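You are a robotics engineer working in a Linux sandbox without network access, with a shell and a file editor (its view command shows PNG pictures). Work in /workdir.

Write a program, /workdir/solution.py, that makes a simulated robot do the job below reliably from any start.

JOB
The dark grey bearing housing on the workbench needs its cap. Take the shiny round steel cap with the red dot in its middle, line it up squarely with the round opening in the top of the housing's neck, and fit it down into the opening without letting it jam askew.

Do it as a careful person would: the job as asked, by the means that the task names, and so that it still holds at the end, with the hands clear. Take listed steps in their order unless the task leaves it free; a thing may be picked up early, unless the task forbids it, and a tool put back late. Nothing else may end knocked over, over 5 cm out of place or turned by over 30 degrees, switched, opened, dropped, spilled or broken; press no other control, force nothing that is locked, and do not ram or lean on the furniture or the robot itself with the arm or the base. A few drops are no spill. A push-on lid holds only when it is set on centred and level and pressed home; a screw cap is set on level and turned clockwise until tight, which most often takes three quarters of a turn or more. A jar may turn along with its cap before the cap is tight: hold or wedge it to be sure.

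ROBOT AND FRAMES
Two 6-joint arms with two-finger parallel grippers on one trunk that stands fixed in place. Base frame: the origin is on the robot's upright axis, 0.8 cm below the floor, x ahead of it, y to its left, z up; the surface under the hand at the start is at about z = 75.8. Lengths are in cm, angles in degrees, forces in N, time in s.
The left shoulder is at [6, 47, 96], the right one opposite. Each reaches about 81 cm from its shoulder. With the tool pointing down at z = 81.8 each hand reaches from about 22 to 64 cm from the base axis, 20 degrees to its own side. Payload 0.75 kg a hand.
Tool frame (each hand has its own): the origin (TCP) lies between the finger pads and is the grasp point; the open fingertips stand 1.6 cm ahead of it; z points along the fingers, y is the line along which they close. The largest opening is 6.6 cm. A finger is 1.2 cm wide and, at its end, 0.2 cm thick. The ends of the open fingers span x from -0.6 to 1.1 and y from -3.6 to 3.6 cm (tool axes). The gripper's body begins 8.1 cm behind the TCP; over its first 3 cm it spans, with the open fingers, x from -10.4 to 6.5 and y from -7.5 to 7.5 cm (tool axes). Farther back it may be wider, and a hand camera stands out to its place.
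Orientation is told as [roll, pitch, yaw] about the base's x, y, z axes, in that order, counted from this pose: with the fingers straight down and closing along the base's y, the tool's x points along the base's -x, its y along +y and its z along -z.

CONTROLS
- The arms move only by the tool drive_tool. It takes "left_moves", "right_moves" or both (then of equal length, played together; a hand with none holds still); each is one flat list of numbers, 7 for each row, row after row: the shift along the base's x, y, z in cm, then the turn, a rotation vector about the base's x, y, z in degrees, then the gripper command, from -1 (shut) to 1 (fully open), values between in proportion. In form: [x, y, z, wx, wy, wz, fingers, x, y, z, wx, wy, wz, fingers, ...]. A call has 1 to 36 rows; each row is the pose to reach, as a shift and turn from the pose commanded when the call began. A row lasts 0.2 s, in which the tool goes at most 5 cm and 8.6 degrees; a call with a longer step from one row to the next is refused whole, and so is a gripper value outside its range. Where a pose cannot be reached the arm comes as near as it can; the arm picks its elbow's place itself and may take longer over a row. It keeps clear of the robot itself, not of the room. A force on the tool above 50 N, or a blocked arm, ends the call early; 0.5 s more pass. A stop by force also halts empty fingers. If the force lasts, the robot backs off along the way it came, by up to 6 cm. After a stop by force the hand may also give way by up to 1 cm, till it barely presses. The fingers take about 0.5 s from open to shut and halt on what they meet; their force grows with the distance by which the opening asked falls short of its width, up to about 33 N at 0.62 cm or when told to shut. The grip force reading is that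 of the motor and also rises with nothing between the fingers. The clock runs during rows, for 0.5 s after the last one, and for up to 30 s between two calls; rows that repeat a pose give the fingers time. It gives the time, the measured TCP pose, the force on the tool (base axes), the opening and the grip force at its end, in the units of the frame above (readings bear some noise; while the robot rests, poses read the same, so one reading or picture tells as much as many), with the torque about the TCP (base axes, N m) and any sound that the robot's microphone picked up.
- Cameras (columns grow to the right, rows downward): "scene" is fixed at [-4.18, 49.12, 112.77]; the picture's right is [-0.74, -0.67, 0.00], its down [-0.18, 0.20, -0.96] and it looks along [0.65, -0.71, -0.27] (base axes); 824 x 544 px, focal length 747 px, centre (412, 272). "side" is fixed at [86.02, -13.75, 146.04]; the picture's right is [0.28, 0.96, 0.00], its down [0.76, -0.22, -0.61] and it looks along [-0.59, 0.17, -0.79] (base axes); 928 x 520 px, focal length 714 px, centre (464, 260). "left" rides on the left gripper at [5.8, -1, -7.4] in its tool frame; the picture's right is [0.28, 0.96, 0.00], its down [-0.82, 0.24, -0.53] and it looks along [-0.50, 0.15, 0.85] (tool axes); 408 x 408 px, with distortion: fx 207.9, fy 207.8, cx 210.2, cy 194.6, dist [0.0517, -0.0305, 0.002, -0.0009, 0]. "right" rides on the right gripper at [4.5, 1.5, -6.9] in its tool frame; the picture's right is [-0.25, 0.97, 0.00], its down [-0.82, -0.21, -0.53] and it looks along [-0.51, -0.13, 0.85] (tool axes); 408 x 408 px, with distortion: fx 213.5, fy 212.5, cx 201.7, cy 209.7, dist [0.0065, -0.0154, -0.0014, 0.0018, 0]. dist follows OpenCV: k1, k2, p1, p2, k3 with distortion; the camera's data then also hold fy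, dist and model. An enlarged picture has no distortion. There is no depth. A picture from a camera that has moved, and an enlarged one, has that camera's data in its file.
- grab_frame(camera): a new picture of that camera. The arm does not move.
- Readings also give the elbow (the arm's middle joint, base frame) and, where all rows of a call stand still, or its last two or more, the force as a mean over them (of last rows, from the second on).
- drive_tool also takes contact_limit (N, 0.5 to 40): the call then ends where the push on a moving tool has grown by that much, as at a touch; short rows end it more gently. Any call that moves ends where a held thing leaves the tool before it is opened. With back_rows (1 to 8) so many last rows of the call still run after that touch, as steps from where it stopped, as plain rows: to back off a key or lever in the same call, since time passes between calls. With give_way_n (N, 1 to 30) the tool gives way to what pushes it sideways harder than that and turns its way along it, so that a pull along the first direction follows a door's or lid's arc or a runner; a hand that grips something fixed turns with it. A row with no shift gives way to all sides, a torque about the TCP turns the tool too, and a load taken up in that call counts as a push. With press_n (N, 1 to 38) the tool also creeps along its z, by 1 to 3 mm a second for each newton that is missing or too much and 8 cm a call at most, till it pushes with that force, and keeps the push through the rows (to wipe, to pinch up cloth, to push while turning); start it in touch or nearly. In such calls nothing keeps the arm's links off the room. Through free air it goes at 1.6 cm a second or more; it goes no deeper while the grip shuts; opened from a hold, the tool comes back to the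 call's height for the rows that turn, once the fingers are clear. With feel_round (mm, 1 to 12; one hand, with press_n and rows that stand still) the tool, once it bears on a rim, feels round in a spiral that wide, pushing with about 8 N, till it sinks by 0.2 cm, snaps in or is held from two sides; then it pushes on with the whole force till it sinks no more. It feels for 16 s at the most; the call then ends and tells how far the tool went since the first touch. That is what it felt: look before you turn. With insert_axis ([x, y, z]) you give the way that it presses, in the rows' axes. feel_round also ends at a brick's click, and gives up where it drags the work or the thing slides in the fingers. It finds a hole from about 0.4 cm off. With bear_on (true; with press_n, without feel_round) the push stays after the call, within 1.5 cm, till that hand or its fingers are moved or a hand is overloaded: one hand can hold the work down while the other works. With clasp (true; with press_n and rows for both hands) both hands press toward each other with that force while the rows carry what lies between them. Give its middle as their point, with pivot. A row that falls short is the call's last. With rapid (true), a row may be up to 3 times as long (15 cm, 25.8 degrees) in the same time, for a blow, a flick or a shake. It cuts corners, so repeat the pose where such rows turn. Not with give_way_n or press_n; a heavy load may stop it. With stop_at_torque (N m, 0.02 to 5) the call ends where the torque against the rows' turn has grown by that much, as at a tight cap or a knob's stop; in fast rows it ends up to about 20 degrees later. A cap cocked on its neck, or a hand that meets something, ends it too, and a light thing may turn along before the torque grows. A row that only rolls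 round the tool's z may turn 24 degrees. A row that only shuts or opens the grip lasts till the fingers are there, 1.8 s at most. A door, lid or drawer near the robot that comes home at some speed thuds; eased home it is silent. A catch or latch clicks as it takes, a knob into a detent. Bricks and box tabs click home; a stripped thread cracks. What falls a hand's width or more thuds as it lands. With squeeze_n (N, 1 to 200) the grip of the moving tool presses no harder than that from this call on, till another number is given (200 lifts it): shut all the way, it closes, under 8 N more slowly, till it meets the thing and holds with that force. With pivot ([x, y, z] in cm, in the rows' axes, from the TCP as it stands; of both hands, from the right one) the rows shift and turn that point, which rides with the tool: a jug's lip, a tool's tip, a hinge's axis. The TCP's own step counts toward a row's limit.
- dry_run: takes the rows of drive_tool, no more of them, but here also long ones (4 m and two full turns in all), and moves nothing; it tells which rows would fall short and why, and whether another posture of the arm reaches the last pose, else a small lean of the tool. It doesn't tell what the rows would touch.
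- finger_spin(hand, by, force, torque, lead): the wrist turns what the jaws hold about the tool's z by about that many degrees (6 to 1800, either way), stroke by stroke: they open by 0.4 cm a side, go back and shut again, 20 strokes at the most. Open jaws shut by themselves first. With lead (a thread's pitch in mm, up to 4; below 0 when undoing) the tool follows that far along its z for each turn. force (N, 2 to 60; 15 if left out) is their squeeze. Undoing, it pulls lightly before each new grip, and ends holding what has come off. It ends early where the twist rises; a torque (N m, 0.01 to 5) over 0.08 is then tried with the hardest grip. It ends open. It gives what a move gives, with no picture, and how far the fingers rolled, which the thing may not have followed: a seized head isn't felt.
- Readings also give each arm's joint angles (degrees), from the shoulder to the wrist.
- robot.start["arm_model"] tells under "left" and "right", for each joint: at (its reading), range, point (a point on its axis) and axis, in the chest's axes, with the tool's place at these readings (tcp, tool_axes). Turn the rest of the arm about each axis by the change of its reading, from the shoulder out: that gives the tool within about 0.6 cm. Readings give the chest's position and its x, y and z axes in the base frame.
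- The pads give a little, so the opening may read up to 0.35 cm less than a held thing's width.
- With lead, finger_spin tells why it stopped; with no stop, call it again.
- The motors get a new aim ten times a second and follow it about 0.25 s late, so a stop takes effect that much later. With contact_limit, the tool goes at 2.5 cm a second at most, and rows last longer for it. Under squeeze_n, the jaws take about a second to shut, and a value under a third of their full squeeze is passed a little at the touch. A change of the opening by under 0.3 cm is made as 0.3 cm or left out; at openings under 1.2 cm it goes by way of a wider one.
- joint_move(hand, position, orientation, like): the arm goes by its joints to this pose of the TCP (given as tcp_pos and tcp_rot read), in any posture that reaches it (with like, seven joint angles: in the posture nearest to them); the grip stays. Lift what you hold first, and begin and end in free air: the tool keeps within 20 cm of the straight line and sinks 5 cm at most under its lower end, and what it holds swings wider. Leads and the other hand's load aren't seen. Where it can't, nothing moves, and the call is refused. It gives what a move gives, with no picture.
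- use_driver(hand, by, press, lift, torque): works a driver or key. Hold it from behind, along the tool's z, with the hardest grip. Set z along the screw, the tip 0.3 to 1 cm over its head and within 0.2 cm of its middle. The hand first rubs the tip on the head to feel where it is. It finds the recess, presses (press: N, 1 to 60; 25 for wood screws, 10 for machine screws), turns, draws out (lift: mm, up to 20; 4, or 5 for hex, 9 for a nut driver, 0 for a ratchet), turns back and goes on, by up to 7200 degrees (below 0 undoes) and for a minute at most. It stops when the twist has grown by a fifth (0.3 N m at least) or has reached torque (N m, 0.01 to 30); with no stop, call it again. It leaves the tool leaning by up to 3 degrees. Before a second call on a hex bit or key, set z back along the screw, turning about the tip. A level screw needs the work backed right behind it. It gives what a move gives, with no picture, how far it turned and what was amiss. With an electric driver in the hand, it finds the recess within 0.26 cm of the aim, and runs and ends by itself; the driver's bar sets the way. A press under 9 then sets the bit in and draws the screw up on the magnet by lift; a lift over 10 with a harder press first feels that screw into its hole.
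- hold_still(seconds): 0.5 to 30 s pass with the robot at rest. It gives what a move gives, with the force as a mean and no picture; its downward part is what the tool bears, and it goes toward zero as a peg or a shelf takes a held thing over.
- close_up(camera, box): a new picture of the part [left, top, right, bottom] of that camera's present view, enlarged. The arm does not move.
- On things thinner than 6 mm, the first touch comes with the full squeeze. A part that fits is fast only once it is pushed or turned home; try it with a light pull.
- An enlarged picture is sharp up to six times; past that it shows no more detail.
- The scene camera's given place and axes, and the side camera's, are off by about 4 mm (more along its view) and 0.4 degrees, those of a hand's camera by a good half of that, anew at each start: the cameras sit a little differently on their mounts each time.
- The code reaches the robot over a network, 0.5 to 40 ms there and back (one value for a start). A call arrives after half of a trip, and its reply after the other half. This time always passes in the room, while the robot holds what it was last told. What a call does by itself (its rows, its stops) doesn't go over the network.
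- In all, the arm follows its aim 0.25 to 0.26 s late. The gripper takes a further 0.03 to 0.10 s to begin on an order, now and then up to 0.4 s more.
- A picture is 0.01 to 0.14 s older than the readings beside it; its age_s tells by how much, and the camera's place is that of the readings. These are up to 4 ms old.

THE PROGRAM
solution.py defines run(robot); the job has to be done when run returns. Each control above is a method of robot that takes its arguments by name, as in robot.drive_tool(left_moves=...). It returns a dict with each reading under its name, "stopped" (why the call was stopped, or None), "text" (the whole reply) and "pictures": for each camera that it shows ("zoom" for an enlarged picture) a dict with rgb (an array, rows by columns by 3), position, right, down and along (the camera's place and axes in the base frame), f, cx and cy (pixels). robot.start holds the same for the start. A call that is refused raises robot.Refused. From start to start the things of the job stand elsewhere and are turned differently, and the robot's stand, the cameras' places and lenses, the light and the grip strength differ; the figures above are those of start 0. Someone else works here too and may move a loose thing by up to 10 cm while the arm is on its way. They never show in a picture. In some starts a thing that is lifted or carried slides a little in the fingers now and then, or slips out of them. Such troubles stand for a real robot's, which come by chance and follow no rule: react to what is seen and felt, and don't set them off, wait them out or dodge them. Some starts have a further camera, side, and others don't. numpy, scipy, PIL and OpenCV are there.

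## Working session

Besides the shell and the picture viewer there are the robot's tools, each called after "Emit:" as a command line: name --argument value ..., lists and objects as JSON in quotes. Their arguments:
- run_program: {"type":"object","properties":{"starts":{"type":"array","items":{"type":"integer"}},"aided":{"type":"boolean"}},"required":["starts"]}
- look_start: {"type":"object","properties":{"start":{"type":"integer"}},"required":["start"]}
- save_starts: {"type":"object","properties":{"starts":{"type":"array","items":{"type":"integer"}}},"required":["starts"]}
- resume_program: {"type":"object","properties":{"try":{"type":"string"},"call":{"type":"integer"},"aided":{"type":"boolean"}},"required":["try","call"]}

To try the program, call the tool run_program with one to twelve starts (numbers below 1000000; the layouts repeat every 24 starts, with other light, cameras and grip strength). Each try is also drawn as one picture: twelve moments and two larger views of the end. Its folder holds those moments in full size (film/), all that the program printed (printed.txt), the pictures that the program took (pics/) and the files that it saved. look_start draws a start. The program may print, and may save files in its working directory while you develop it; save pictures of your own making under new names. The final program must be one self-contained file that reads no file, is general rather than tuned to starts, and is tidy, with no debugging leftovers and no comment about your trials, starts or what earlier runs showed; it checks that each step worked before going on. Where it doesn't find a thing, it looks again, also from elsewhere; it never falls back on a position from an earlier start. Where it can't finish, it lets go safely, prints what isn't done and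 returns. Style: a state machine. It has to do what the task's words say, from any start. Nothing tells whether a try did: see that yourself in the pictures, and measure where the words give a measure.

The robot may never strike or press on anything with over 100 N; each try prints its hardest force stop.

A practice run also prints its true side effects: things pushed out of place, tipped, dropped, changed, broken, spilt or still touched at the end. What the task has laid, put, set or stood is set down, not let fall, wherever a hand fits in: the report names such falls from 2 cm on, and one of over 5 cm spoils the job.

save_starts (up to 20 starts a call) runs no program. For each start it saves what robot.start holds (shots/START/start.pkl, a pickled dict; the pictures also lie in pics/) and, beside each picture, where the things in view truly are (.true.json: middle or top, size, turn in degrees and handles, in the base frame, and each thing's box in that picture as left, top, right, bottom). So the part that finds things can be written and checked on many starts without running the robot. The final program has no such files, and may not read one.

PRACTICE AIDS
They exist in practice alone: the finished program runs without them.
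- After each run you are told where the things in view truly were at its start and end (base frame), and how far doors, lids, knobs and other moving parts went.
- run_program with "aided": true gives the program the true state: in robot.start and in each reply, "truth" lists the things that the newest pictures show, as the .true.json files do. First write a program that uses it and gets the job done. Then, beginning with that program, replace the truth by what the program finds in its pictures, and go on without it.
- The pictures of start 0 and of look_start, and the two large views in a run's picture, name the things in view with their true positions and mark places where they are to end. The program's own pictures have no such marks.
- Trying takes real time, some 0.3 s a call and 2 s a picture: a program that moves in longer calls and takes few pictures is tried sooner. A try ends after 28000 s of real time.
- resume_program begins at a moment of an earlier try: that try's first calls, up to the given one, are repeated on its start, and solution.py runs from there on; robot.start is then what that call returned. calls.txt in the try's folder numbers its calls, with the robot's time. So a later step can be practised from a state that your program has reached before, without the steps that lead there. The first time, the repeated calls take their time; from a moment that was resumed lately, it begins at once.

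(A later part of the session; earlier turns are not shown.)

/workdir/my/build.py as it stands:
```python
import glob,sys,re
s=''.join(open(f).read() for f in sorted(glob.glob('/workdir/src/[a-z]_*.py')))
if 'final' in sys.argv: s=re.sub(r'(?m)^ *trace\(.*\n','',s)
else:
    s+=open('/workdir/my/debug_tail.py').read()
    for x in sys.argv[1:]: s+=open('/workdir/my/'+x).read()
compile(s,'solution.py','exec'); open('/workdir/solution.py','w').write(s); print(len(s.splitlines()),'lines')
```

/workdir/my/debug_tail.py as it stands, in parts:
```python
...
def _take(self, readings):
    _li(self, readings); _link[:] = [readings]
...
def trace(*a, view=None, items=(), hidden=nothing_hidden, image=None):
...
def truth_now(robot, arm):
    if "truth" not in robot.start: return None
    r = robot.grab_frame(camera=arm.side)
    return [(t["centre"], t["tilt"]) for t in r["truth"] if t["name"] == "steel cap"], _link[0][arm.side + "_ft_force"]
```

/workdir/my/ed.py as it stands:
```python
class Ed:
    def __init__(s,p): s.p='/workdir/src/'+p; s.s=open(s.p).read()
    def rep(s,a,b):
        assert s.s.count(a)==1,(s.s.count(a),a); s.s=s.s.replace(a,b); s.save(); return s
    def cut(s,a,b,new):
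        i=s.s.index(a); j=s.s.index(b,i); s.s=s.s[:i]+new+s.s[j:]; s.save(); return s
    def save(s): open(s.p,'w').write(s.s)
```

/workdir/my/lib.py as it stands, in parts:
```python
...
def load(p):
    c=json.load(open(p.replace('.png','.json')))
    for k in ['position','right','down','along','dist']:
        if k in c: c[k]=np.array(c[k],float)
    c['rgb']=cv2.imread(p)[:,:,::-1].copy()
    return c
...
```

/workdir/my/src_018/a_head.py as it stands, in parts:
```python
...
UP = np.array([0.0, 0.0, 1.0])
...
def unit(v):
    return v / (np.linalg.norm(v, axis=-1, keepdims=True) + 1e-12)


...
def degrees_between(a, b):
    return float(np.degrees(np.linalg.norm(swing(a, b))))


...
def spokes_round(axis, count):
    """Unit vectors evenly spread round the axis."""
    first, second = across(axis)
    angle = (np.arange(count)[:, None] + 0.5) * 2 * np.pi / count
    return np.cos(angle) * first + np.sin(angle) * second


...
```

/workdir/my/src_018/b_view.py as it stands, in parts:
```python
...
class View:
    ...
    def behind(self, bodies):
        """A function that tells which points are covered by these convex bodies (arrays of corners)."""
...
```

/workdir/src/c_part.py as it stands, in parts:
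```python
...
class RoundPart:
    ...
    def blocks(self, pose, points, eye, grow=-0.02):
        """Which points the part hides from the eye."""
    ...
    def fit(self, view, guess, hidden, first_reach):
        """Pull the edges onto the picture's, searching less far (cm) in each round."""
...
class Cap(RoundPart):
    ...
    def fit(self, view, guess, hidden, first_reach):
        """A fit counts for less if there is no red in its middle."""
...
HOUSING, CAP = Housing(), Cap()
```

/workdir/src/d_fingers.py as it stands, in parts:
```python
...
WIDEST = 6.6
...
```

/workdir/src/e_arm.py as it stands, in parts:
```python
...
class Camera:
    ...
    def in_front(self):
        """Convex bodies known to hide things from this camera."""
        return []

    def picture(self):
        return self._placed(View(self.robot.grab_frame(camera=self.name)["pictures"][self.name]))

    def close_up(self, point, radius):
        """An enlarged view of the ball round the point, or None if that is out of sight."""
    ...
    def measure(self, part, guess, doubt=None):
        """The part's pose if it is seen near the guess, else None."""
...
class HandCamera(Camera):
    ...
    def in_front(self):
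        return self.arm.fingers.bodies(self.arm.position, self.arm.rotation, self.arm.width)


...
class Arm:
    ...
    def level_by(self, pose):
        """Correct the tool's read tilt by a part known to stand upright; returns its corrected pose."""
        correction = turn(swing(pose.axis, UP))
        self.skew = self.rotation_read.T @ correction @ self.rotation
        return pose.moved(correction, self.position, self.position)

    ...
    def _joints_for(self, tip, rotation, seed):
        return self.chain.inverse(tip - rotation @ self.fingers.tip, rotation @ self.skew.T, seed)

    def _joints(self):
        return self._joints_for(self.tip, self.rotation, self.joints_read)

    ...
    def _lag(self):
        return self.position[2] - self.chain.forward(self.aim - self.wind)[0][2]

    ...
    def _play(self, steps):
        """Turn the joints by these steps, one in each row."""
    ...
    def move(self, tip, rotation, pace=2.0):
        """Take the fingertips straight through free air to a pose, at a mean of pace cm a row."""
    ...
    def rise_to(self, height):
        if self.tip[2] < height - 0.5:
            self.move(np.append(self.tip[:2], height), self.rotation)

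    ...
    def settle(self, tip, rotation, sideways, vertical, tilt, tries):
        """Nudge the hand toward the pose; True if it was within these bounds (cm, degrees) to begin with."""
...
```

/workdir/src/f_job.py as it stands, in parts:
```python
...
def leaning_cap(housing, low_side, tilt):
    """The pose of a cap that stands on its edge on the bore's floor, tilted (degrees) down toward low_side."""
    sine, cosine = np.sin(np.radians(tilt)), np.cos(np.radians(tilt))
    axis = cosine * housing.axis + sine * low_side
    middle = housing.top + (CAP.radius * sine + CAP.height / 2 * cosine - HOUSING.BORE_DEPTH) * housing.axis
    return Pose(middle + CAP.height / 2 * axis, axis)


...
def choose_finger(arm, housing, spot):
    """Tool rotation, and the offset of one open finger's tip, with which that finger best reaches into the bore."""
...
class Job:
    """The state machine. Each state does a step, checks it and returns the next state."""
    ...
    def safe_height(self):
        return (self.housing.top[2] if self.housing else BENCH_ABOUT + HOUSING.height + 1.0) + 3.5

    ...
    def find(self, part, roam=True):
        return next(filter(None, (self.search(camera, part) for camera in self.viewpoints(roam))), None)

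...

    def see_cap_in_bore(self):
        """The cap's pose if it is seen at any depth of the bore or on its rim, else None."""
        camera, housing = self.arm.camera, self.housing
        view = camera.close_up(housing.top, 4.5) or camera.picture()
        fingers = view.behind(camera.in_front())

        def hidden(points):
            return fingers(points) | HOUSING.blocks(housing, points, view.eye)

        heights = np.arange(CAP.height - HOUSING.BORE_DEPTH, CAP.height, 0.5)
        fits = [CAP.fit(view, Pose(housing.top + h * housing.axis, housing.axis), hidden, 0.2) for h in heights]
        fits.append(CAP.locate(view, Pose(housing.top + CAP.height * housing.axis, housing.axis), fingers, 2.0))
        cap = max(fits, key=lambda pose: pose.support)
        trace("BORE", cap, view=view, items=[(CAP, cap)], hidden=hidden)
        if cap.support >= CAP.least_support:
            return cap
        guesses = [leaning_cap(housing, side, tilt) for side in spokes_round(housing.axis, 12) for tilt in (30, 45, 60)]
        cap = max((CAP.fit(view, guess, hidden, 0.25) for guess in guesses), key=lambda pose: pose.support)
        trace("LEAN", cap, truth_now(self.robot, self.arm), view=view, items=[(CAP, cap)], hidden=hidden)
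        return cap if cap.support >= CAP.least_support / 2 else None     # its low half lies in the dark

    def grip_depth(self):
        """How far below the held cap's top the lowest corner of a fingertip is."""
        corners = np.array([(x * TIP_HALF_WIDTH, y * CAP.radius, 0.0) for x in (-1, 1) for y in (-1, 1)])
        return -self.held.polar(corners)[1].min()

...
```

Emit:
run_program --starts '[16,21,5,1,19,10,23,20]' --aided true

```text
start 16: the program ran to its end; ended at 74 s after 59 calls; force stops 0; side effects: none; picture: runs/034_start16/film.png
truly, at the start (base frame, cm): steel cap middle [34.7, -15.4, 76.2], turned 89.0 degrees; bearing housing bore top [33.0, 5.2, 77.2], turned 89.0 degrees; bearing housing middle [33.0, 5.2, 79.2], turned 89.0 degrees; long screwdriver middle [41.0, -41.2, 76.6], turned 111.0 degrees; combination pliers middle [45.8, 1.7, 76.4], turned 74.0 degrees; combination pliers handle middle [47.6, 1.3, 76.4], turned to 0.0 degrees (shut 0.0, open 32.0); copper scrap tray middle [62.8, -15.8, 78.4], turned 93.0 degrees; tied copper hank middle [67.0, -23.9, 77.0], turned 168.0 degrees; tied copper hank middle [57.6, -8.7, 77.0], turned 103.0 degrees; long steel drift middle [75.2, -24.1, 81.7], turned 93.0 degrees; bent washer's raised half middle [48.2, 26.0, 75.9], turned to 0.0 degrees (shut 0.0, open 30.0); tied copper hank middle [57.8, 11.8, 76.7], turned 89.0 degrees; bent washer middle [49.0, 27.1, 75.9], turned 57.0 degrees; scrap scale middle [68.4, -51.1, 76.5], turned -54.0 degrees; steel hammer middle [39.2, 29.1, 77.0], turned 104.0 degrees
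truly, at the end (base frame, cm): steel cap middle [33.0, 5.2, 77.8], turned 176.0 degrees; bearing housing bore top [33.0, 5.2, 77.2], turned 89.0 degrees; steel hammer middle [39.2, 29.1, 77.0], turned 104.0 degrees; bent washer's raised half middle [48.2, 26.0, 75.9], turned to 0.0 degrees (shut 0.0, open 30.0); bent washer middle [49.0, 27.1, 75.9], turned 57.0 degrees; bearing housing middle [33.0, 5.2, 79.2], turned 89.0 degrees; long screwdriver middle [41.0, -41.2, 76.6], turned 111.0 degrees; combination pliers middle [45.8, 1.7, 76.4], turned 74.0 degrees; tied copper hank middle [57.8, 11.8, 76.7], turned 89.0 degrees; combination pliers handle middle [47.6, 1.3, 76.4], turned to 0.0 degrees (shut 0.0, open 32.0); tied copper hank middle [57.6, -8.7, 77.0], turned 103.0 degrees; copper scrap tray middle [62.8, -15.8, 78.4], turned 93.0 degrees
truly, parts that move: combination pliers handle turns from 0 (shut) to 32 (open) degrees: 0 at the start, 0 to 0 on the way, 0 at the end; bent washer's raised half turns from 0 (shut) to 30 (open) degrees: 0 at the start, 0 to 0 on the way, 0 at the end
survey plan approa grasp carry line_u insert inspec Done: the cap lies level at the bottom of the bore.

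start 21: the program ran to its end; ended at 96 s after 109 calls; force stops 0; side effects: none; picture: runs/034_start21/film.png
truly, at the start (base frame, cm): steel cap middle [47.4, -19.7, 75.0], turned 88.0 degrees; bearing housing middle [47.2, 1.8, 78.0], turned 91.0 degrees
truly, at the end (base frame, cm): steel hammer middle [58.5, 18.7, 75.8], turned 97.0 degrees; bearing housing middle [47.2, 1.8, 78.0], turned 91.0 degrees; long screwdriver middle [51.1, -46.2, 75.4], turned 93.0 degrees
truly, parts that move: combination pliers handle turns from 0 (shut) to 32 (open) degrees: 0 at the start, 0 to 0 on the way, 0 at the end; bent washer's raised half turns from 0 (shut) to 30 (open) degrees: 0 at the start, 0 to 0 on the way, 0 at the end
survey plan approa grasp carry line_u interrupted: stopped in row 5 (right hand): the held thing left the tool; the commanded pose is now the measur
recove Lcap survey inspec search NOT DONE: the cap was not found.

start 5: the program ran to its end; ended at 142 s after 143 calls; force stops 0; side effects: none; picture: runs/034_start5/film.png
truly, at the start (base frame, cm): steel cap middle [38.1, -8.9, 76.1], turned 96.0 degrees; bearing housing bore top [33.9, 11.4, 77.1], turned 88.0 degrees; bearing housing middle [33.9, 11.4, 79.1], turned 88.0 degrees; bent washer's raised half middle [51.3, 28.8, 75.8], turned to 0.0 degrees (shut 0.0, open 30.0); combination pliers middle [45.2, 2.1, 76.3], turned 88.0 degrees; combination pliers handle middle [47.0, 2.1, 76.3], turned to 0.0 degrees (shut 0.0, open 32.0); bent washer middle [52.3, 29.8, 75.8], turned 48.0 degrees; steel hammer middle [36.9, 34.5, 77.0], turned 70.0 degrees; tied copper hank middle [61.2, 17.5, 76.6], turned 148.0 degrees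; tied copper hank middle [58.8, -2.3, 76.9], turned 104.0 degrees
truly, at the end (base frame, cm): steel cap middle [33.8, 11.4, 78.8], turned 170.0 degrees; bearing housing bore top [33.9, 11.4, 77.1], turned 88.0 degrees; steel hammer middle [36.9, 34.5, 77.0], turned 70.0 degrees; bearing housing middle [33.9, 11.4, 79.1], turned 88.0 degrees; long screwdriver middle [44.7, -33.6, 76.5], turned 109.0 degrees; bent washer's raised half middle [51.3, 28.8, 75.8], turned to 0.0 degrees (shut 0.0, open 30.0); bent washer middle [52.3, 29.8, 75.8], turned 48.0 degrees; scrap scale tare button middle [57.0, -42.5, 77.5], slid to -0.0 (shut 0.0, open 0.2); combination pliers middle [45.2, 2.1, 76.3], turned 88.0 degrees; combination pliers handle middle [47.0, 2.1, 76.3], turned to 0.0 degrees (shut 0.0, open 32.0); tied copper hank middle [61.2, 17.5, 76.6], turned 148.0 degrees
truly, parts that move: bent washer's raised half turns from 0 (shut) to 30 (open) degrees: 0 at the start, 0 to 0 on the way, 0 at the end; combination pliers handle turns from 0 (shut) to 32 (open) degrees: 0 at the start, 0 to 0 on the way, 0 at the end; scrap scale tare button slides from 0 (shut) to 2 (open) mm: -0 at the start, -0 to -0 on the way, -0 at the end
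survey plan choose approa grasp set_do plan approa grasp carry line_u insert inspec search NOT DONE: the cap was not found.

start 1: the program ran to its end; ended at 179 s after 175 calls; force stops 0; side effects: cap silver is still touched; picture: runs/034_start1/film.png
truly, at the start (base frame, cm): steel cap middle [43.4, -13.4, 76.4], turned 90.0 degrees; bearing housing middle [41.3, 5.9, 79.4], turned 88.0 degrees; combination pliers middle [53.7, -0.8, 76.5], turned 94.0 degrees; combination pliers handle middle [55.5, -0.6, 76.5], turned to 0.0 degrees (shut 0.0, open 32.0); bent washer's raised half middle [55.3, 27.6, 76.0], turned to 0.0 degrees (shut 0.0, open 30.0); long screwdriver middle [56.1, -37.9, 76.7], turned 93.0 degrees; bent washer middle [55.1, 28.9, 76.0], turned 100.0 degrees; tied copper hank middle [66.1, -7.4, 77.2], turned 103.0 degrees; copper scrap tray middle [71.5, -14.2, 78.6], turned 93.0 degrees; steel hammer middle [47.5, 34.5, 77.2], turned 53.0 degrees; tied copper hank middle [68.8, 15.6, 76.9], turned 78.0 degrees; tied copper hank middle [76.1, -22.1, 77.2], turned 168.0 degrees
truly, at the end (base frame, cm): steel cap middle [26.8, 24.5, 100.4], turned -161.0 degrees; bearing housing middle [40.5, 6.6, 79.4], turned 86.0 degrees; steel hammer middle [47.5, 34.5, 77.2], turned 53.0 degrees; bent washer middle [55.1, 28.9, 76.0], turned 100.0 degrees; bent washer's raised half middle [55.3, 27.6, 76.0], turned to 0.0 degrees (shut 0.0, open 30.0); long screwdriver middle [56.1, -37.9, 76.7], turned 93.0 degrees; combination pliers middle [53.7, -0.8, 76.5], turned 94.0 degrees
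truly, parts that move: combination pliers handle turns from 0 (shut) to 32 (open) degrees: 0 at the start, 0 to 0 on the way, 0 at the end; bent washer's raised half turns from 0 (shut) to 30 (open) degrees: 0 at the start, 0 to 0 on the way, 0 at the end
survey plan choose approa grasp set_do plan approa grasp carry line_u insert inspec press_ inspec search NOT DONE: the cap was not found.

start 19: the program ran to its end; ended at 584 s after 612 calls; force stops 0; side effects: none; picture: runs/034_start19/film.png
truly, at the start (base frame, cm): steel cap middle [52.4, -3.2, 76.2], turned 89.0 degrees; bearing housing middle [51.1, 16.8, 79.2], turned 93.0 degrees; combination pliers middle [63.2, 12.4, 76.3], turned 60.0 degrees; combination pliers handle middle [64.8, 11.6, 76.3], turned to 0.0 degrees (shut 0.0, open 32.0); bent washer's raised half middle [69.2, 28.0, 75.9], turned to 0.0 degrees (shut 0.0, open 30.0); bent washer middle [69.2, 29.3, 75.9], turned 91.0 degrees; steel hammer middle [61.1, 37.5, 77.2], turned 84.0 degrees
truly, at the end (base frame, cm): steel cap middle [52.4, 17.6, 78.8], turned -162.0 degrees; bearing housing bore top [52.4, 17.6, 77.2], turned 91.0 degrees; bearing housing middle [52.4, 17.6, 79.2], turned 91.0 degrees; steel hammer middle [61.1, 37.5, 77.2], turned 84.0 degrees; combination pliers middle [63.2, 12.4, 76.3], turned 60.0 degrees
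truly, parts that move: combination pliers handle turns from 0 (shut) to 32 (open) degrees: 0 at the start, 0 to 0 on the way, 0 at the end; bent washer's raised half turns from 0 (shut) to 30 (open) degrees: 0 at the start, 0 to 0 on the way, 0 at the end; scrap scale tare button slides from 0 (shut) to 2 (open) mm: -0 at the start, -0 to -0 on the way, -0 at the end
survey plan choose approa Lcap survey plan choose approa grasp set_do plan approa grasp carry line_u insert inspec press_ interrupted: the hand rests on something
recove Lcap survey inspec plan approa Lcap survey inspec plan approa Lcap survey inspec plan approa Lcap survey inspec plan approa Lcap survey inspec plan approa Lcap survey inspec plan approa Lcap survey inspec plan approa Lcap survey inspec plan approa Lcap survey inspec plan approa Lcap survey inspec plan approa Lcap survey inspec plan approa Lcap survey inspec plan approa Lcap survey inspec plan approa Lcap survey inspec plan approa Lcap survey inspec plan approa Lcap survey inspec plan approa Lcap survey inspec plan approa Lcap survey inspec plan approa Lcap survey inspec plan approa Lcap survey inspec plan approa NOT DONE: the cap is not in the housing.

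start 10: the program ran to its end; ended at 322 s after 534 calls; force stops 1, the hardest at 54 N; side effects: none; picture: runs/034_start10/film.png
truly, at the start (base frame, cm): steel cap middle [44.4, 3.1, 76.0], turned 94.0 degrees; bearing housing bore top [41.2, 22.1, 77.0], turned 90.0 degrees; bearing housing middle [41.2, 22.1, 79.0], turned 90.0 degrees; combination pliers middle [54.0, 20.6, 76.1], turned 87.0 degrees; combination pliers handle middle [55.8, 20.6, 76.1], turned to 0.0 degrees (shut 0.0, open 32.0); bent washer middle [60.7, 41.0, 75.6], turned 146.0 degrees; steel hammer middle [55.0, 47.5, 76.9], turned 87.0 degrees; bent washer's raised half middle [61.8, 40.2, 75.6], turned to 0.0 degrees (shut 0.0, open 30.0); tied copper hank middle [67.1, 9.4, 76.8], turned 105.0 degrees; tied copper hank middle [67.0, 31.6, 76.4], turned 114.0 degrees; copper scrap tray middle [72.6, 3.2, 78.4], turned 95.0 degrees; long screwdriver middle [57.0, -28.1, 76.4], turned 116.0 degrees
truly, at the end (base frame, cm): steel cap middle [41.2, 22.1, 77.6], turned 47.0 degrees; bearing housing bore top [41.2, 22.1, 77.0], turned 90.0 degrees; bearing housing middle [41.2, 22.1, 79.0], turned 90.0 degrees; combination pliers middle [54.0, 20.6, 76.1], turned 87.0 degrees; combination pliers handle middle [55.8, 20.6, 76.1], turned to 0.0 degrees (shut 0.0, open 32.0); long screwdriver middle [57.0, -28.1, 76.4], turned 116.0 degrees; bent washer middle [60.7, 41.0, 75.6], turned 146.0 degrees; bent washer's raised half middle [61.8, 40.2, 75.6], turned to 0.0 degrees (shut 0.0, open 30.0); steel hammer middle [55.0, 47.5, 76.9], turned 87.0 degrees; tied copper hank middle [67.0, 31.6, 76.4], turned 114.0 degrees
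truly, parts that move: combination pliers handle turns from 0 (shut) to 32 (open) degrees: 0 at the start, 0 to 0 on the way, 0 at the end; bent washer's raised half turns from 0 (shut) to 30 (open) degrees: 0 at the start, 0 to 0 on the way, 0 at the end
survey plan approa grasp carry line_u insert inspec press_ interrupted: stopped in row 1 (left hand): the force on the tool passed its limit at 54 N (the readings are fr
recove Lcap survey inspec plan approa Lcap survey inspec plan approa Lcap survey inspec plan approa Lcap survey inspec plan approa Lcap survey inspec plan approa Lcap survey inspec plan approa Lcap survey inspec plan approa Lcap survey inspec plan approa Lcap survey inspec plan approa Lcap survey inspec plan approa Lcap survey inspec plan approa Lcap survey inspec plan approa Lcap survey inspec plan approa Lcap survey inspec plan approa Lcap survey inspec plan approa Lcap survey inspec plan approa Lcap survey inspec press_ interrupted: the hand rests on something
recove Lcap survey inspec Done: the cap lies level at the bottom of the bore.

start 23: the program ran to its end; ended at 127 s after 127 calls; force stops 0; side effects: none; picture: runs/034_start23/film.png
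truly, at the start (base frame, cm): steel cap middle [51.1, -15.5, 76.1], turned 95.0 degrees; bearing housing bore top [49.1, 4.1, 77.1], turned 89.0 degrees; bearing housing middle [49.1, 4.1, 79.1], turned 89.0 degrees; combination pliers middle [61.9, -1.6, 76.3], turned 96.0 degrees; combination pliers handle middle [63.7, -1.2, 76.3], turned to 0.0 degrees (shut 0.0, open 32.0); steel hammer middle [51.6, 26.4, 77.1], turned 106.0 degrees
truly, at the end (base frame, cm): steel cap middle [49.1, 4.1, 77.7], turned 153.0 degrees; steel hammer middle [51.6, 26.4, 77.1], turned 106.0 degrees; bearing housing middle [49.1, 4.1, 79.1], turned 89.0 degrees
truly, parts that move: combination pliers handle turns from 0 (shut) to 32 (open) degrees: 0 at the start, 0 to 0 on the way, 0 at the end; bent washer's raised half turns from 0 (shut) to 30 (open) degrees: 0 at the start, 0 to 0 on the way, 0 at the end
survey plan choose approa Lcap survey plan choose approa grasp set_do plan approa grasp carry line_u insert interrupted: stopped in row 9 (left hand): the held thing left the tool; the commanded pose is now the measure
recove Lcap survey inspec press_ inspec Done: the cap lies level at the bottom of the bore.

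start 20: the program ran to its end; ended at 104 s after 88 calls; force stops 0; side effects: none; picture: runs/034_start20/film.png
truly, at the start (base frame, cm): steel cap middle [35.8, -11.2, 76.1], turned 94.0 degrees; bearing housing bore top [33.0, 8.8, 77.1], turned 93.0 degrees; bearing housing middle [33.0, 8.8, 79.1], turned 93.0 degrees; combination pliers middle [44.8, -2.0, 76.2], turned 98.0 degrees; combination pliers handle middle [46.5, -1.6, 76.2], turned to 0.0 degrees (shut 0.0, open 32.0); bent washer middle [50.0, 30.8, 75.7], turned 131.0 degrees; bent washer's raised half middle [50.9, 29.8, 75.7], turned to 0.0 degrees (shut 0.0, open 30.0); steel hammer middle [39.7, 34.9, 77.0], turned 109.0 degrees; tied copper hank middle [61.5, 18.0, 76.7], turned 109.0 degrees; tied copper hank middle [59.0, -5.1, 77.0], turned 104.0 degrees; long screwdriver middle [43.5, -36.5, 76.5], turned 84.0 degrees; copper scrap tray middle [64.6, -11.3, 78.2], turned 94.0 degrees
truly, at the end (base frame, cm): steel cap middle [32.3, 9.6, 77.7], turned 176.0 degrees; bearing housing bore top [32.2, 9.7, 77.1], turned 92.0 degrees; steel hammer middle [39.7, 34.9, 77.0], turned 109.0 degrees; bearing housing middle [32.2, 9.7, 79.1], turned 92.0 degrees; long screwdriver middle [43.5, -36.5, 76.5], turned 84.0 degrees; bent washer middle [50.0, 30.8, 75.7], turned 131.0 degrees; bent washer's raised half middle [50.9, 29.8, 75.7], turned to 0.0 degrees (shut 0.0, open 30.0); combination pliers middle [44.8, -2.0, 76.2], turned 98.0 degrees; combination pliers handle middle [46.5, -1.6, 76.2], turned to 0.0 degrees (shut 0.0, open 32.0); tied copper hank middle [61.5, 18.0, 76.7], turned 109.0 degrees; scrap scale tare button middle [56.3, -51.3, 77.4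], slid to -0.0 (shut 0.0, open 0.2)
truly, parts that move: combination pliers handle turns from 0 (shut) to 32 (open) degrees: 0 at the start, 0 to 0 on the way, 0 at the end; bent washer's raised half turns from 0 (shut) to 30 (open) degrees: 0 at the start, 0 to 0 on the way, 0 at the end; scrap scale tare button slides from 0 (shut) to 2 (open) mm: -0 at the start, -0 to -0 on the way, -0 at the end
survey plan approa grasp carry line_u insert inspec press_ interrupted: the hand rests on something
recove Lcap survey inspec Done: the cap lies level at the bottom of the bore.
```

```bash
cd /workdir; for d in runs/034_*; do echo $d; grep "JAM\|LEAN\|RESULT\|INTERR" $d/log.txt | cut -d' ' -f2- | sed 's/  */ /g; s/) ([-0-9. ]*))//; s/((((/(/' | cut -c1-110 | head -9; done
```

```text
runs/034_start1
JAM 35.82 41.13 (41.20 5.90 84.00) 37) 
JAM (41.30 5.90 79.00) 77) 
LEAN P([40.89 5.89 80.16] [-0.527 0.135 0.839] s0.28) (41.30 5.90 79.00) 77) #36
RESULT -2.53 32.95 
LEAN P([40.89 7. 79.64] [0.592 0.627 0.507] s0.19) (44.00 1.60 86.20) 25) #41
runs/034_start10
JAM -44.90 -43.09 (41.10 22.20 83.50) 46) 
JAM (41.20 22.20 78.70) 55) 
LEAN P([41.17 22.07 79.86] [-0.144 -0.856 0.496] s0.43) (41.20 22.20 78.70) 55) #25
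RESULT -2.91 60.25 
INTERRUPTED stopped in row 1 (left hand): the force on the tool passed its limit at 54 N (the readings are fro
RESULT 1.24 10.75 
RESULT 1.12 3.27 
RESULT 1.13 4.33 
RESULT 1.11 2.58 
runs/034_start16
JAM 33.08 65.81 (33.00 5.20 83.80) 34) 
JAM (33.00 5.20 77.80) 0) 
RESULT -4.46 1.45 
runs/034_start19
JAM 42.46 67.31 (51.20 16.70 83.90) 43) 
JAM (51.20 16.90 78.80) 41) 
LEAN P([50.92 16.63 79.41] [-0.439 -0.292 0.85 ] s0.49) (51.20 16.90 78.80) 41) #44
RESULT -3.63 31.82 
INTERRUPTED the hand rests on something 
RESULT 1.19 7.90 
RESULT 1.25 2.10 
RESULT 1.26 0.31 
RESULT 1.26 1.22 
runs/034_start20
JAM 34.07 60.98 (33.00 8.80 83.70) 33) 
JAM (32.90 8.90 78.80) 55) 
LEAN P([33.53 8.94 79.88] [ 0.637 -0.601 0.482] s0.31) (32.90 8.90 78.80) 55) #25
RESULT -2.86 61.20 
INTERRUPTED the hand rests on something 
RESULT -4.41 1.42 
runs/034_start21
INTERRUPTED stopped in row 5 (right hand): the held thing left the tool; the commanded pose is now the measure
LEAN P([46.94 1.74 77.97] [-0.318 0.288 0.903] s0.19) (47.20 1.80 76.60) 180) #28
runs/034_start23
INTERRUPTED stopped in row 9 (left hand): the held thing left the tool; the commanded pose is now the measured
LEAN P([49.31 4.35 77.82] [-0.35 0.212 0.912] s0.41) (49.10 4.10 77.70) 0) #50
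RESULT -4.72 24.15 
RESULT -4.37 1.10 
runs/034_start5
JAM -33.97 -46.68 (33.90 11.40 83.60) 35) 
JAM (33.80 11.40 78.80) 127) 
LEAN P([34.12 12.23 79.66] [0.512 0.615 0.599] s0.25) (33.80 11.40 78.80) 127) #36
```

```bash
cd /workdir; for s in 19 10 20 1; do echo == $s; awk '/STATE press_flat/{f++} f==1{print} /STATE (recover|inspect)/{if(f==1)exit}' runs/034_start$s/log.txt | grep -v STATE | cut -d' ' -f2- | sed 's/  */ /g; s/nudge \[[^]]*\]/n/' | cut -c1-120 | grep -v "^ n" | tail -8; awk '/STATE press_flat/{f++} f==1{print} /STATE (recover|inspect)/{if(f==1)exit}' runs/034_start$s/log.txt | grep nudge | tail -2 | sed 's/  */ /g'; done
```

```text
== 19
move left [54.87 18.04 80.74] [-0.07 -0.01 0.28] [-0.15 -0.51 -0.19] -2.11 
PUSH [ 0.55 0.37 -2.31] [ 0.43 0.42 -2.38] ((((51.20 16.90 78.80) 41)) (-6.30 4.00 4.10)) 
move left [55.06 18.17 80.41] [-0.17 -0.17 0.03] [ 0.26 0.08 -0.29] -2.16 
PUSH [ 0.75 0.5 -2.64] [ 0.74 0.57 -2.61] ((((51.40 17.10 78.80) 39)) (-5.80 0.00 5.80)) 
move left [55.24 18.28 80. ] [ 0.22 -0.06 0.43] [ 0.03 -0.43 -0.19] -1.64 
PUSH [ 0.93 0.62 -3.05] [ 0.96 0.45 -2.88] ((((51.70 17.20 78.80) 39)) (18.00 -13.70 13.30)) 
move left [55.39 18.38 79.52] [-0.1 -0.14 0.59] [-0.11 -0.06 -0.59] -0.87 
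INTERRUPTED the hand rests on something 
136.9 nudge [ 0. 0.6 0. -0.47 -0.48 0.73] [ 0.05 -0.02 0.53] [ 0.22 -0.36 -0.09] 0.53 
137.6 nudge [ 0. 0.53 0. 0. -0.27 0.24] [0.23 0. 0.51] [ 0.09 -0.84 0.12] 1.04 
== 10
move left [42.92 25.06 80.75] [-0.13 0.01 0.08] [0.15 0.18 0.13] -1.49 
PUSH [-0.02 -0.11 -1.9 ] [-0.15 -0.1 -1.82] ((((41.20 22.20 78.70) 55)) (3.80 -0.80 6.10)) 
move left [43.01 25.58 80.57] [ 0.04 -0.18 -0.19] [-0.36 -0.21 -0.45] -1.68 
PUSH [ 0.07 0.41 -2.08] [ 0.2 0.42 -2.07] ((((41.20 22.20 78.60) 45)) (-6.60 3.50 2.90)) 
move left [43.09 26.06 80.01] [ 0.01 -0.17 0.27] [-0.22 -0.18 -0.46] -1.47 
PUSH [ 0.15 0.89 -2.64] [ 0.14 0.76 -2.39] ((((41.20 22.20 78.60) 43)) (-13.00 2.20 16.70)) 
move left [43.15 26.45 79.12] [-0. -0.53 1.11] [-0.66 -0.12 -0.82] 0.72 
INTERRUPTED stopped in row 1 (left hand): the force on the tool passed its limit at 54 N (the readings are from after th
73.9 nudge [-0.18 0.35 0. 0. 0. -0.08] [-0. -0.13 0.27] [-0.08 -0.16 0.23] 0.81 
74.6 nudge [-0.16 0.35 0. 0. 0. -0.09] [-0.01 -0.13 0.26] [-0.33 0.01 0.36] 1.07 
== 20
move left [31.27 12.19 80.79] [0.01 0.13 0.09] [0.46 0.24 0.35] -1.33 
PUSH [ 0.1 -0.1 -1.9] [ 0.11 0.04 -1.81] ((((32.90 8.90 78.80) 55)) (-7.90 9.40 4.00)) 
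move left [30.88 12.56 80.63] [ 0.07 -0.12 0.09] [-0.45 -0.03 0.08] -1.23 
PUSH [-0.29 0.28 -2.07] [-0.22 0.15 -1.98] ((((32.90 8.90 78.80) 55)) (10.90 -12.90 -4.50)) 
move left [30.52 12.9 80.06] [ 0.22 -0.23 0.04] [-0.45 -0.9 0.28] -1.16 
PUSH [-0.65 0.62 -2.63] [-0.56 0.52 -2.57] ((((32.80 9.00 78.80) 47)) (4.20 -5.10 2.80)) 
move left [30.23 13.18 79.16] [ 0.43 -0.49 0.79] [-0.91 -0.6 0.09] -0.33 
INTERRUPTED the hand rests on something 
82.6 nudge [ 0. 0.71 0.64 0.17 0. -0.24] [ 0.41 -0.49 0.77] [-1.3 -0.39 0.5 ] 0.76 
83.3 nudge [ 0. 0.69 0.64 0.1 0. -0.51] [ 0.37 -0.38 0.74] [-1.58 -0.34 0.11] 1.48 
== 1
move left [45.13 4.48 80.69] [ 0.03 -0.1 0.65] [-0.59 -0.48 -0.48] -2.21 
PUSH [ 0.62 -0.16 -2.28] [ 0.8 -0.26 -2.06] ((((41.30 5.90 79.00) 72)) (-17.10 17.10 2.10)) 
move left [45.37 4.42 80.36] [-0.05 -0.02 0.51] [-0.4 -0.23 0.22] -1.47 
PUSH [ 0.86 -0.22 -2.61] [ 0.64 -0.04 -2.99] ((((40.20 6.40 79.00) 43)) (-15.10 18.30 2.10)) 
move left [45.58 4.37 79.94] [-0.24 -0.28 0.07] [-0.3 0.37 -0.59] -2.01 
PUSH [ 1.07 -0.27 -3.03] [ 0.91 -0.31 -3.04] ((((40.40 6.20 78.90) 42)) (-6.30 5.20 5.90)) 
move left [45.76 4.32 79.44] [-0.05 -0.05 0.5 ] [ 0.05 0.15 -0.09] -1.54 
PUSH [ 1.25 -0.32 -3.54] [ 1.36 -0.17 -3.47] ((((40.70 6.30 78.90) 32)) (12.40 -13.90 13.20)) 
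124.7 nudge [ 0. 0. 0.96 0.15 -0.44 0. ] [ 0.38 -0.04 0.15] [-0.33 -0.67 0.42] 0.65 
125.4 nudge [ 0. 0. 0.24 0.68 0.45 -0.81] [0.11 0.15 0.06] [-0.36 0.18 -0.19] 0.73 
```

```bash
cd /workdir; for s in 19 10 20 1 5; do t=$(grep JAM runs/034_start$s/log.txt | tail -1 | cut -d' ' -f1); echo $s $t $(awk -v t=$t '$2<=t+0.01 && $4=="drive_tool"{c=$1} END{print c}' runs/034_start$s/calls.txt); done
cat > my/x_resume.py <<'E'


def run(robot):
    import glob
    scene = robot.grab_frame(camera="scene")["pictures"]["scene"]["position"]
    starts = [pickle.load(open("/workdir/shots/%d/start.pkl" % n, "rb")) for n in (118, 19, 10, 20, 1, 5)]
    class Proxy:
        start = dict(min(starts, key=lambda s: np.linalg.norm(np.subtract(s["pictures"]["scene"]["position"], scene))), truth=[])
        def __getattr__(self, n): return getattr(robot, n)
    job = Job(Proxy())
    r = robot.hold_still(seconds=0.5)
    for arm in job.arms:
        arm._take(r); arm.aim = arm._joints(); arm.free_lag = arm._lag(); arm.grip = min(1, 2 * arm.width / WIDEST - 1)
    job.housing = job.find(HOUSING); _s = job.survey
    def first(): job.survey = _s; return job.inspect
    job.survey = first
    job.MOST_STEPS = 24
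    job.run()
E
python3 - <<'E'
s=open('/workdir/my/debug_tail.py').read()
s=s[:s.index('    return [(t["centre"]')]+'''    T = {t["name"]: t for t in r["truth"] if "centre" in t}; c = T.get("steel cap", {})
    return "| z%s t%s H%s fz%s lag%.1f" % (c.get("centre", "???")[2], c.get("tilt"), T.get("bearing housing", {}).get("centre", "???")[:2], _link[0][arm.side + "_ft_force"][2], arm._lag() - arm.free_lag)
'''
open('/workdir/my/debug_tail.py','w').write(s)
E
cd my; python3 - <<'E'
from ed import Ed
j=Ed('f_job.py')
j.cut('''    def see_cap_in_bore(self):''',"    def grip_depth",'''    def see_cap_in_bore(self):
        """The cap's pose if it is seen in the bore with its dot up, flat or leaning, else None."""
        camera, housing = self.arm.camera, self.housing
        view = camera.close_up(housing.top, 3.0) or camera.picture()
        fingers = view.behind(camera.in_front())

        def hidden(points):
            return fingers(points) | HOUSING.blocks(housing, points, view.eye)

        guesses = [leaning_cap(housing, side, tilt) for side in spokes_round(housing.axis, 16) for tilt in range(0, 81, 10)]
        cap = max((CAP.fit(view, guess, hidden, 0.2) for guess in guesses), key=lambda pose: pose.support)
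        trace("BORE", cap, truth_now(self.robot, self.arm), view=view, items=[(CAP, cap)], hidden=hidden)
        trace("SAVE", pickle.dump((view.rgb, view.eye, view.axes, view.focal, view.middle, housing.top, housing.axis), open("bore%d.pkl" % _n[0], "wb")))
        return cap if cap.support >= CAP.least_support / 2 else None     # its low half lies in the dark

''')
E
cat > x_push.py <<'E'


def press_flat(self):
    arm = self.arm
    low_side = unit(self.cap.axis * [1, 1, 0])
    rotation, finger = choose_finger(arm, self.housing, self.housing.top - 1.2 * low_side - 3.3 * UP)
    arm.grip = 1.0
    for height in (3.0, 0.8):
        arm.move(self.housing.top + height * UP - finger, rotation)
        self.housing = arm.level_by(arm.camera.measure(HOUSING, self.housing))
    tip = self.housing.top - 1.1 * low_side - 1.5 * UP - finger
    arm.move(tip, rotation, pace=0.5); arm.settle(tip, rotation, 0.1, 0.2, 2, 8)
    for z in np.arange(0.3, 2.0, 0.2):
        try: arm.settle(tip - z * UP - 0.1 * z * low_side, rotation, 0.12, 0.08, 2.5, 3)
        except Blocked: break
        finally: trace("PUSH", (arm.tip + finger - self.housing.top) @ np.array([-low_side, UP]).T, truth_now(self.robot, arm))
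    arm.rise_to(self.safe_height()); trace("PUSH", truth_now(self.robot, arm))
Job.press_flat = press_flat
Job.withdraw = lambda self: None
E
python3 build.py x_resume.py x_push.py
```

```text
19 108.7 103
10 54.7 50
20 49.5 43
1 91.6 84
5 94.7 81
1348 lines
```

Emit:
resume_program --try "034_start19" --call 103 --aided true

```text
start 19: the program ran to its end; ended at 145 s after 34 calls; force stops 0; side effects: none; picture: runs/035_start19/film.png
truly, at the start (base frame, cm): steel cap middle [52.4, -3.2, 76.2], turned 89.0 degrees; bearing housing middle [51.1, 16.8, 79.2], turned 93.0 degrees; combination pliers middle [63.2, 12.4, 76.3], turned 60.0 degrees; combination pliers handle middle [64.8, 11.6, 76.3], turned to 0.0 degrees (shut 0.0, open 32.0); bent washer's raised half middle [69.2, 28.0, 75.9], turned to 0.0 degrees (shut 0.0, open 30.0); bent washer middle [69.2, 29.3, 75.9], turned 91.0 degrees; steel hammer middle [61.1, 37.5, 77.2], turned 84.0 degrees
truly, at the end (base frame, cm): steel cap middle [51.3, 16.8, 78.8], turned -160.0 degrees; bearing housing bore top [51.2, 16.7, 77.2], turned 92.0 degrees; bearing housing middle [51.2, 16.7, 79.2], turned 92.0 degrees; combination pliers middle [63.2, 12.4, 76.3], turned 60.0 degrees; combination pliers handle middle [64.8, 11.6, 76.3], turned to 0.0 degrees (shut 0.0, open 32.0); bent washer's raised half middle [69.2, 28.0, 75.9], turned to 0.0 degrees (shut 0.0, open 30.0); bent washer middle [69.2, 29.3, 75.9], turned 91.0 degrees; tied copper hank middle [75.3, 2.4, 77.1], turned 99.0 degrees; tied copper hank middle [80.7, 25.7, 76.8], turned -78.0 degrees; steel hammer middle [61.1, 37.5, 77.2], turned 84.0 degrees; copper scrap tray middle [80.0, -5.0, 78.4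], turned 89.0 degrees; tied copper hank middle [83.7, -13.4, 77.1], turned 164.0 degrees
truly, parts that move: combination pliers handle turns from 0 (shut) to 32 (open) degrees: 0 at the start, 0 to 0 on the way, 0 at the end; bent washer's raised half turns from 0 (shut) to 30 (open) degrees: 0 at the start, 0 to 0 on the way, 0 at the end; scrap scale tare button slides from 0 (shut) to 2 (open) mm: -0 at the start, -0 to -0 on the way, -0 at the end
first inspec press_ NOT DONE: the cap is not in the housing.
```

Emit:
resume_program --try "034_start10" --call 50 --aided true

```text
start 10: the program ran to its end; ended at 80 s after 30 calls; force stops 0; side effects: none; picture: runs/036_start10/film.png
truly, at the start (base frame, cm): steel cap middle [44.4, 3.1, 76.0], turned 94.0 degrees; bearing housing bore top [41.2, 22.1, 77.0], turned 90.0 degrees; bearing housing middle [41.2, 22.1, 79.0], turned 90.0 degrees; combination pliers middle [54.0, 20.6, 76.1], turned 87.0 degrees; combination pliers handle middle [55.8, 20.6, 76.1], turned to 0.0 degrees (shut 0.0, open 32.0); bent washer middle [60.7, 41.0, 75.6], turned 146.0 degrees; steel hammer middle [55.0, 47.5, 76.9], turned 87.0 degrees; bent washer's raised half middle [61.8, 40.2, 75.6], turned to 0.0 degrees (shut 0.0, open 30.0); tied copper hank middle [67.1, 9.4, 76.8], turned 105.0 degrees; tied copper hank middle [67.0, 31.6, 76.4], turned 114.0 degrees; copper scrap tray middle [72.6, 3.2, 78.4], turned 95.0 degrees; long screwdriver middle [57.0, -28.1, 76.4], turned 116.0 degrees
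truly, at the end (base frame, cm): steel cap middle [41.1, 22.2, 78.7], turned 42.0 degrees; bearing housing bore top [41.2, 22.1, 77.0], turned 90.0 degrees; bearing housing middle [41.2, 22.1, 79.0], turned 90.0 degrees; combination pliers middle [54.0, 20.6, 76.1], turned 87.0 degrees; combination pliers handle middle [55.8, 20.6, 76.1], turned to 0.0 degrees (shut 0.0, open 32.0); bent washer middle [60.7, 41.0, 75.6], turned 146.0 degrees; bent washer's raised half middle [61.8, 40.2, 75.6], turned to 0.0 degrees (shut 0.0, open 30.0); tied copper hank middle [67.0, 31.6, 76.4], turned 114.0 degrees; tied copper hank middle [67.1, 9.4, 76.8], turned 105.0 degrees; steel hammer middle [55.0, 47.5, 76.9], turned 87.0 degrees; copper scrap tray middle [72.6, 3.2, 78.4], turned 95.0 degrees; long screwdriver middle [57.0, -28.1, 76.4], turned 116.0 degrees
truly, parts that move: combination pliers handle turns from 0 (shut) to 32 (open) degrees: 0 at the start, 0 to 0 on the way, 0 at the end; bent washer's raised half turns from 0 (shut) to 30 (open) degrees: 0 at the start, 0 to 0 on the way, 0 at the end
first inspec press_ NOT DONE: the cap is not in the housing.
```

```bash
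cd /workdir; cat > my/pu.sh <<'E'
for s in "$@"; do echo == $s; grep "PUSH\|BORE\|INTERR" $(ls -d /workdir/runs/*_start$s | tail -1)/log.txt | cut -d' ' -f2- | sed 's/  */ /g; s/^PUSH//' | cut -c1-100; done
E
bash my/pu.sh 19 10
```

```text
== 19
BORE P([51.12 16.42 79.47] [-0.532 -0.378 0.758] s0.70) | z78.8 t41 H[51.1, 16.8] fz-2.9 lag0.0 #3
 [ 1.19 -1.83] | z78.8 t41 H[51.1, 16.8] fz3.9 lag-0.1 
 [ 1.18 -2.13] | z78.8 t39 H[51.1, 16.8] fz3.5 lag-0.4 
 [ 1.18 -2.13] | z78.8 t39 H[51.1, 16.8] fz3.5 lag-0.4 
 [ 1.25 -2.23] | z78.8 t39 H[51.1, 16.8] fz9.7 lag0.1 
 [ 1.27 -2.17] | z78.8 t39 H[51.2, 16.7] fz17.7 lag1.3 
 [ 1.27 -2.17] | z78.8 t39 H[51.2, 16.7] fz17.7 lag1.3 
 | z78.8 t39 H[51.2, 16.7] fz-7.9 lag0.0 
== 10
BORE P([41.28 22.13 79.12] [-0.107 -0.81 0.576] s0.73) | z78.7 t55 H[41.2, 22.1] fz-0.4 lag0.0 #3
 [ 1.08 -1.78] | z78.7 t55 H[41.2, 22.1] fz5.0 lag-0.1 
 [ 1.14 -1.97] | z78.7 t55 H[41.2, 22.1] fz7.5 lag-0.1 
 [ 1.23 -2.11] | z78.6 t52 H[41.2, 22.1] fz8.6 lag0.4 
 [ 1.22 -2.15] | z78.6 t52 H[41.2, 22.1] fz15.2 lag1.1 
 [ 1.22 -2.15] | z78.6 t52 H[41.2, 22.1] fz15.2 lag1.1 
 | z78.7 t52 H[41.2, 22.1] fz-9.1 lag0.0 
```

```bash
cd /workdir/my; python3 - <<'E'
s=open('x_push.py').read()
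a=s.index("    tip = self.housing.top - 1.1"); b=s.index("    arm.rise_to(self.safe")
s=s[:a]+'''    t0 = degrees_between(self.cap.axis, UP); E = np.array([-low_side, np.cross(UP, low_side), UP]).T
    def tr(): trace("PUSH", (arm.tip + finger - self.housing.top) @ E, truth_now(self.robot, arm))
    def spot(t):
        c = leaning_cap(self.housing, low_side, t); return c.top + 1.7 * unit(UP - c.axis[2] * c.axis) - finger
    arm.move(spot(t0) + 0.4 * self.cap.axis, rotation, pace=0.5); arm.settle(spot(t0) + 0.4 * self.cap.axis, rotation, 0.1, 0.2, 2, 8)
    for t in np.arange(t0, 36, -8):
        arm.settle(spot(t), rotation, 0.12, 0.15, 2.5, 3); tr()
    for i in range(8):
        rows = []
        for k, w in enumerate(WIG): rows += [*(-0.4 * (k + 1) / len(WIG) * (UP + SLANT * low_side) + w * E[:, 1]), 0, 0, 0, 1]
        r = self.robot.drive_tool(**{arm.side + "_moves": [float(v) for v in rows]}); arm._take(r); tr()
        if r["stopped"] or (arm.tip + finger - self.housing.top)[2] < -3.1: break
    arm._take(self.robot.drive_tool(**{arm.side + "_moves": [0, 0, 2, 0, 0, 0, 1, 0, 0, 4, 0, 0, 0, 1]}))
'''+s[b:]+"WIG = [0, 0]; SLANT = 0.3\n"
open('x_push.py','w').write(s)
E
python3 build.py x_resume.py x_push.py
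```

```text
1356 lines
```

Emit:
resume_program --try "034_start19" --call 103 --aided true

```text
start 19: the program ran to its end; ended at 151 s after 43 calls; force stops 0; side effects: none; picture: runs/037_start19/film.png
truly, at the start (base frame, cm): steel cap middle [52.4, -3.2, 76.2], turned 89.0 degrees; bearing housing middle [51.1, 16.8, 79.2], turned 93.0 degrees; combination pliers middle [63.2, 12.4, 76.3], turned 60.0 degrees; combination pliers handle middle [64.8, 11.6, 76.3], turned to 0.0 degrees (shut 0.0, open 32.0); bent washer's raised half middle [69.2, 28.0, 75.9], turned to 0.0 degrees (shut 0.0, open 30.0); bent washer middle [69.2, 29.3, 75.9], turned 91.0 degrees; steel hammer middle [61.1, 37.5, 77.2], turned 84.0 degrees
truly, at the end (base frame, cm): steel cap middle [51.9, 17.4, 78.8], turned -161.0 degrees; bearing housing bore top [51.8, 17.4, 77.2], turned 91.0 degrees; bearing housing middle [51.8, 17.4, 79.2], turned 91.0 degrees; combination pliers middle [63.2, 12.4, 76.3], turned 60.0 degrees; combination pliers handle middle [64.8, 11.6, 76.3], turned to 0.0 degrees (shut 0.0, open 32.0); bent washer's raised half middle [69.2, 28.0, 75.9], turned to 0.0 degrees (shut 0.0, open 30.0); bent washer middle [69.2, 29.3, 75.9], turned 91.0 degrees; tied copper hank middle [80.7, 25.7, 76.8], turned -78.0 degrees; tied copper hank middle [75.3, 2.4, 77.1], turned 99.0 degrees; steel hammer middle [61.1, 37.5, 77.2], turned 84.0 degrees; copper scrap tray middle [80.0, -5.0, 78.4], turned 89.0 degrees; tied copper hank middle [83.7, -13.4, 77.1], turned 164.0 degrees
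truly, parts that move: combination pliers handle turns from 0 (shut) to 32 (open) degrees: 0 at the start, 0 to 0 on the way, 0 at the end; bent washer's raised half turns from 0 (shut) to 30 (open) degrees: 0 at the start, 0 to 0 on the way, 0 at the end
first inspec press_ NOT DONE: the cap is not in the housing.
```

```bash
cd /workdir; bash my/pu.sh 19 | sed 's/lag.*//'; echo "WIG = [0.7, 0.7, -0.7, -0.7, 0]" >> my/x_push.py; python3 my/build.py x_resume.py x_push.py
```

```text
== 19
BORE P([51.11 16.42 79.47] [-0.53 -0.38 0.758] s0.69) | z78.8 t41 H[51.1, 16.8] fz-2.9 
 [ 0.9 -0.29 -2.35] | z78.8 t40 H[51.1, 16.8] fz1.8 
 [ 0.89 -0.4 -2.52] | z78.8 t39 H[51.1, 16.8] fz5.2 
 [ 0.86 -0.3 -2.58] | z78.8 t39 H[51.1, 16.8] fz8.0 
 [ 0.87 -0.14 -2.67] | z78.8 t39 H[51.2, 16.8] fz10.4 
 [ 0.84 -0.06 -2.74] | z78.8 t39 H[51.3, 16.8] fz13.6 
 [ 0.84 0.09 -2.87] | z78.8 t39 H[51.5, 16.9] fz14.0 
 [ 0.89 0.22 -3.02] | z78.8 t39 H[51.7, 16.9] fz16.3 
 [ 0.97 0.36 -3.21] | z78.8 t39 H[52.0, 17.0] fz18.6 
 | z78.8 t39 H[51.8, 17.4] fz-8.4 
1357 lines
```

Emit:
resume_program --try "034_start19" --call 103 --aided true

```text
start 19: the program ran to its end; ended at 156 s after 43 calls; force stops 0; side effects: none; picture: runs/038_start19/film.png
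truly, at the start (base frame, cm): steel cap middle [52.4, -3.2, 76.2], turned 89.0 degrees; bearing housing middle [51.1, 16.8, 79.2], turned 93.0 degrees; combination pliers middle [63.2, 12.4, 76.3], turned 60.0 degrees; combination pliers handle middle [64.8, 11.6, 76.3], turned to 0.0 degrees (shut 0.0, open 32.0); bent washer's raised half middle [69.2, 28.0, 75.9], turned to 0.0 degrees (shut 0.0, open 30.0); bent washer middle [69.2, 29.3, 75.9], turned 91.0 degrees; steel hammer middle [61.1, 37.5, 77.2], turned 84.0 degrees
truly, at the end (base frame, cm): steel cap middle [51.2, 17.6, 78.9], turned -152.0 degrees; bearing housing bore top [51.1, 17.6, 77.2], turned 97.0 degrees; bearing housing middle [51.1, 17.6, 79.2], turned 97.0 degrees; combination pliers middle [63.2, 12.4, 76.3], turned 60.0 degrees; combination pliers handle middle [64.8, 11.6, 76.3], turned to 0.0 degrees (shut 0.0, open 32.0); bent washer's raised half middle [69.2, 28.0, 75.9], turned to 0.0 degrees (shut 0.0, open 30.0); bent washer middle [69.2, 29.3, 75.9], turned 91.0 degrees; tied copper hank middle [75.3, 2.4, 77.1], turned 99.0 degrees; tied copper hank middle [80.7, 25.7, 76.8], turned -78.0 degrees; steel hammer middle [61.1, 37.5, 77.2], turned 84.0 degrees; copper scrap tray middle [80.0, -5.0, 78.4], turned 89.0 degrees; tied copper hank middle [83.7, -13.4, 77.1], turned 164.0 degrees
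truly, parts that move: combination pliers handle turns from 0 (shut) to 32 (open) degrees: 0 at the start, 0 to 0 on the way, 0 at the end; bent washer's raised half turns from 0 (shut) to 30 (open) degrees: 0 at the start, 0 to 0 on the way, 0 at the end
first inspec press_ NOT DONE: the cap is not in the housing.
```

```bash
cd /workdir; bash my/pu.sh 19 | sed 's/lag.*//'
```

```text
== 19
BORE P([51.12 16.42 79.49] [-0.532 -0.38 0.757] s0.68) | z78.8 t41 H[51.1, 16.8] fz-3.0 
 [ 1.12 -0.22 -2.25] | z78.8 t39 H[51.1, 16.8] fz-0.2 
 [ 1.41 -0.19 -2.36] | z78.9 t43 H[50.8, 17.2] fz1.8 
 [ 1.51 -0.34 -2.83] | z78.8 t41 H[50.3, 17.4] fz2.2 
 [ 1.61 -0.15 -2.87] | z78.8 t41 H[50.5, 17.4] fz4.4 
 [ 1.76 0. -2.94] | z78.8 t41 H[50.7, 17.3] fz7.2 
 [ 1.88 0.13 -2.92] | z78.8 t39 H[50.8, 17.3] fz10.6 
 [ 2.04 0.27 -2.94] | z78.8 t39 H[51.0, 17.3] fz12.9 
 [ 2.19 0.4 -2.95] | z78.8 t38 H[51.2, 17.2] fz15.9 
 [ 2.35 0.53 -2.94] | z78.8 t37 H[51.4, 17.2] fz18.7 
 | z78.9 t50 H[51.1, 17.6] fz-6.3 
```

```bash
cd /workdir/my; grep -h " held " ../runs/032_start21/log.txt | awk '{print $(NF-1)}' | sort | uniq -c | tr '\n' ' '; python3 - <<'E'
s=open('x_push.py').read()
a=s.index("    for t in np.arange(t0, 36"); b=s.index("    arm.rise_to(self.safe")
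s=s[:a]+'''    for t in np.arange(t0, 45, -8):
        arm.settle(spot(t), rotation, 0.12, 0.15, 2.5, 3); tr()
    for depth in (1.5, 2.5, 3.5):
        d = -depth * unit(UP + 0.4 * low_side)
        step = arm._joints_for(arm.tip + d, arm.rotation, arm._joints()) - arm._joints()
        try: arm._play([step / 2, step / 2, 0 * step, -step / 2, -step / 2])
        except Blocked as e: trace("PUSH", e)
        tr()
        if "t0 " in truth_now(self.robot, arm): break
        arm.settle(spot(52), rotation, 0.12, 0.15, 2.5, 6); tr()
'''+s[b:]
s=s.replace("1.7 * unit","1.5 * unit")
open('x_push.py','w').write(s)
E
python3 build.py x_resume.py x_push.py
```

```text
    162 3.81     101 3.84      11 3.88       2 measured 1359 lines
```

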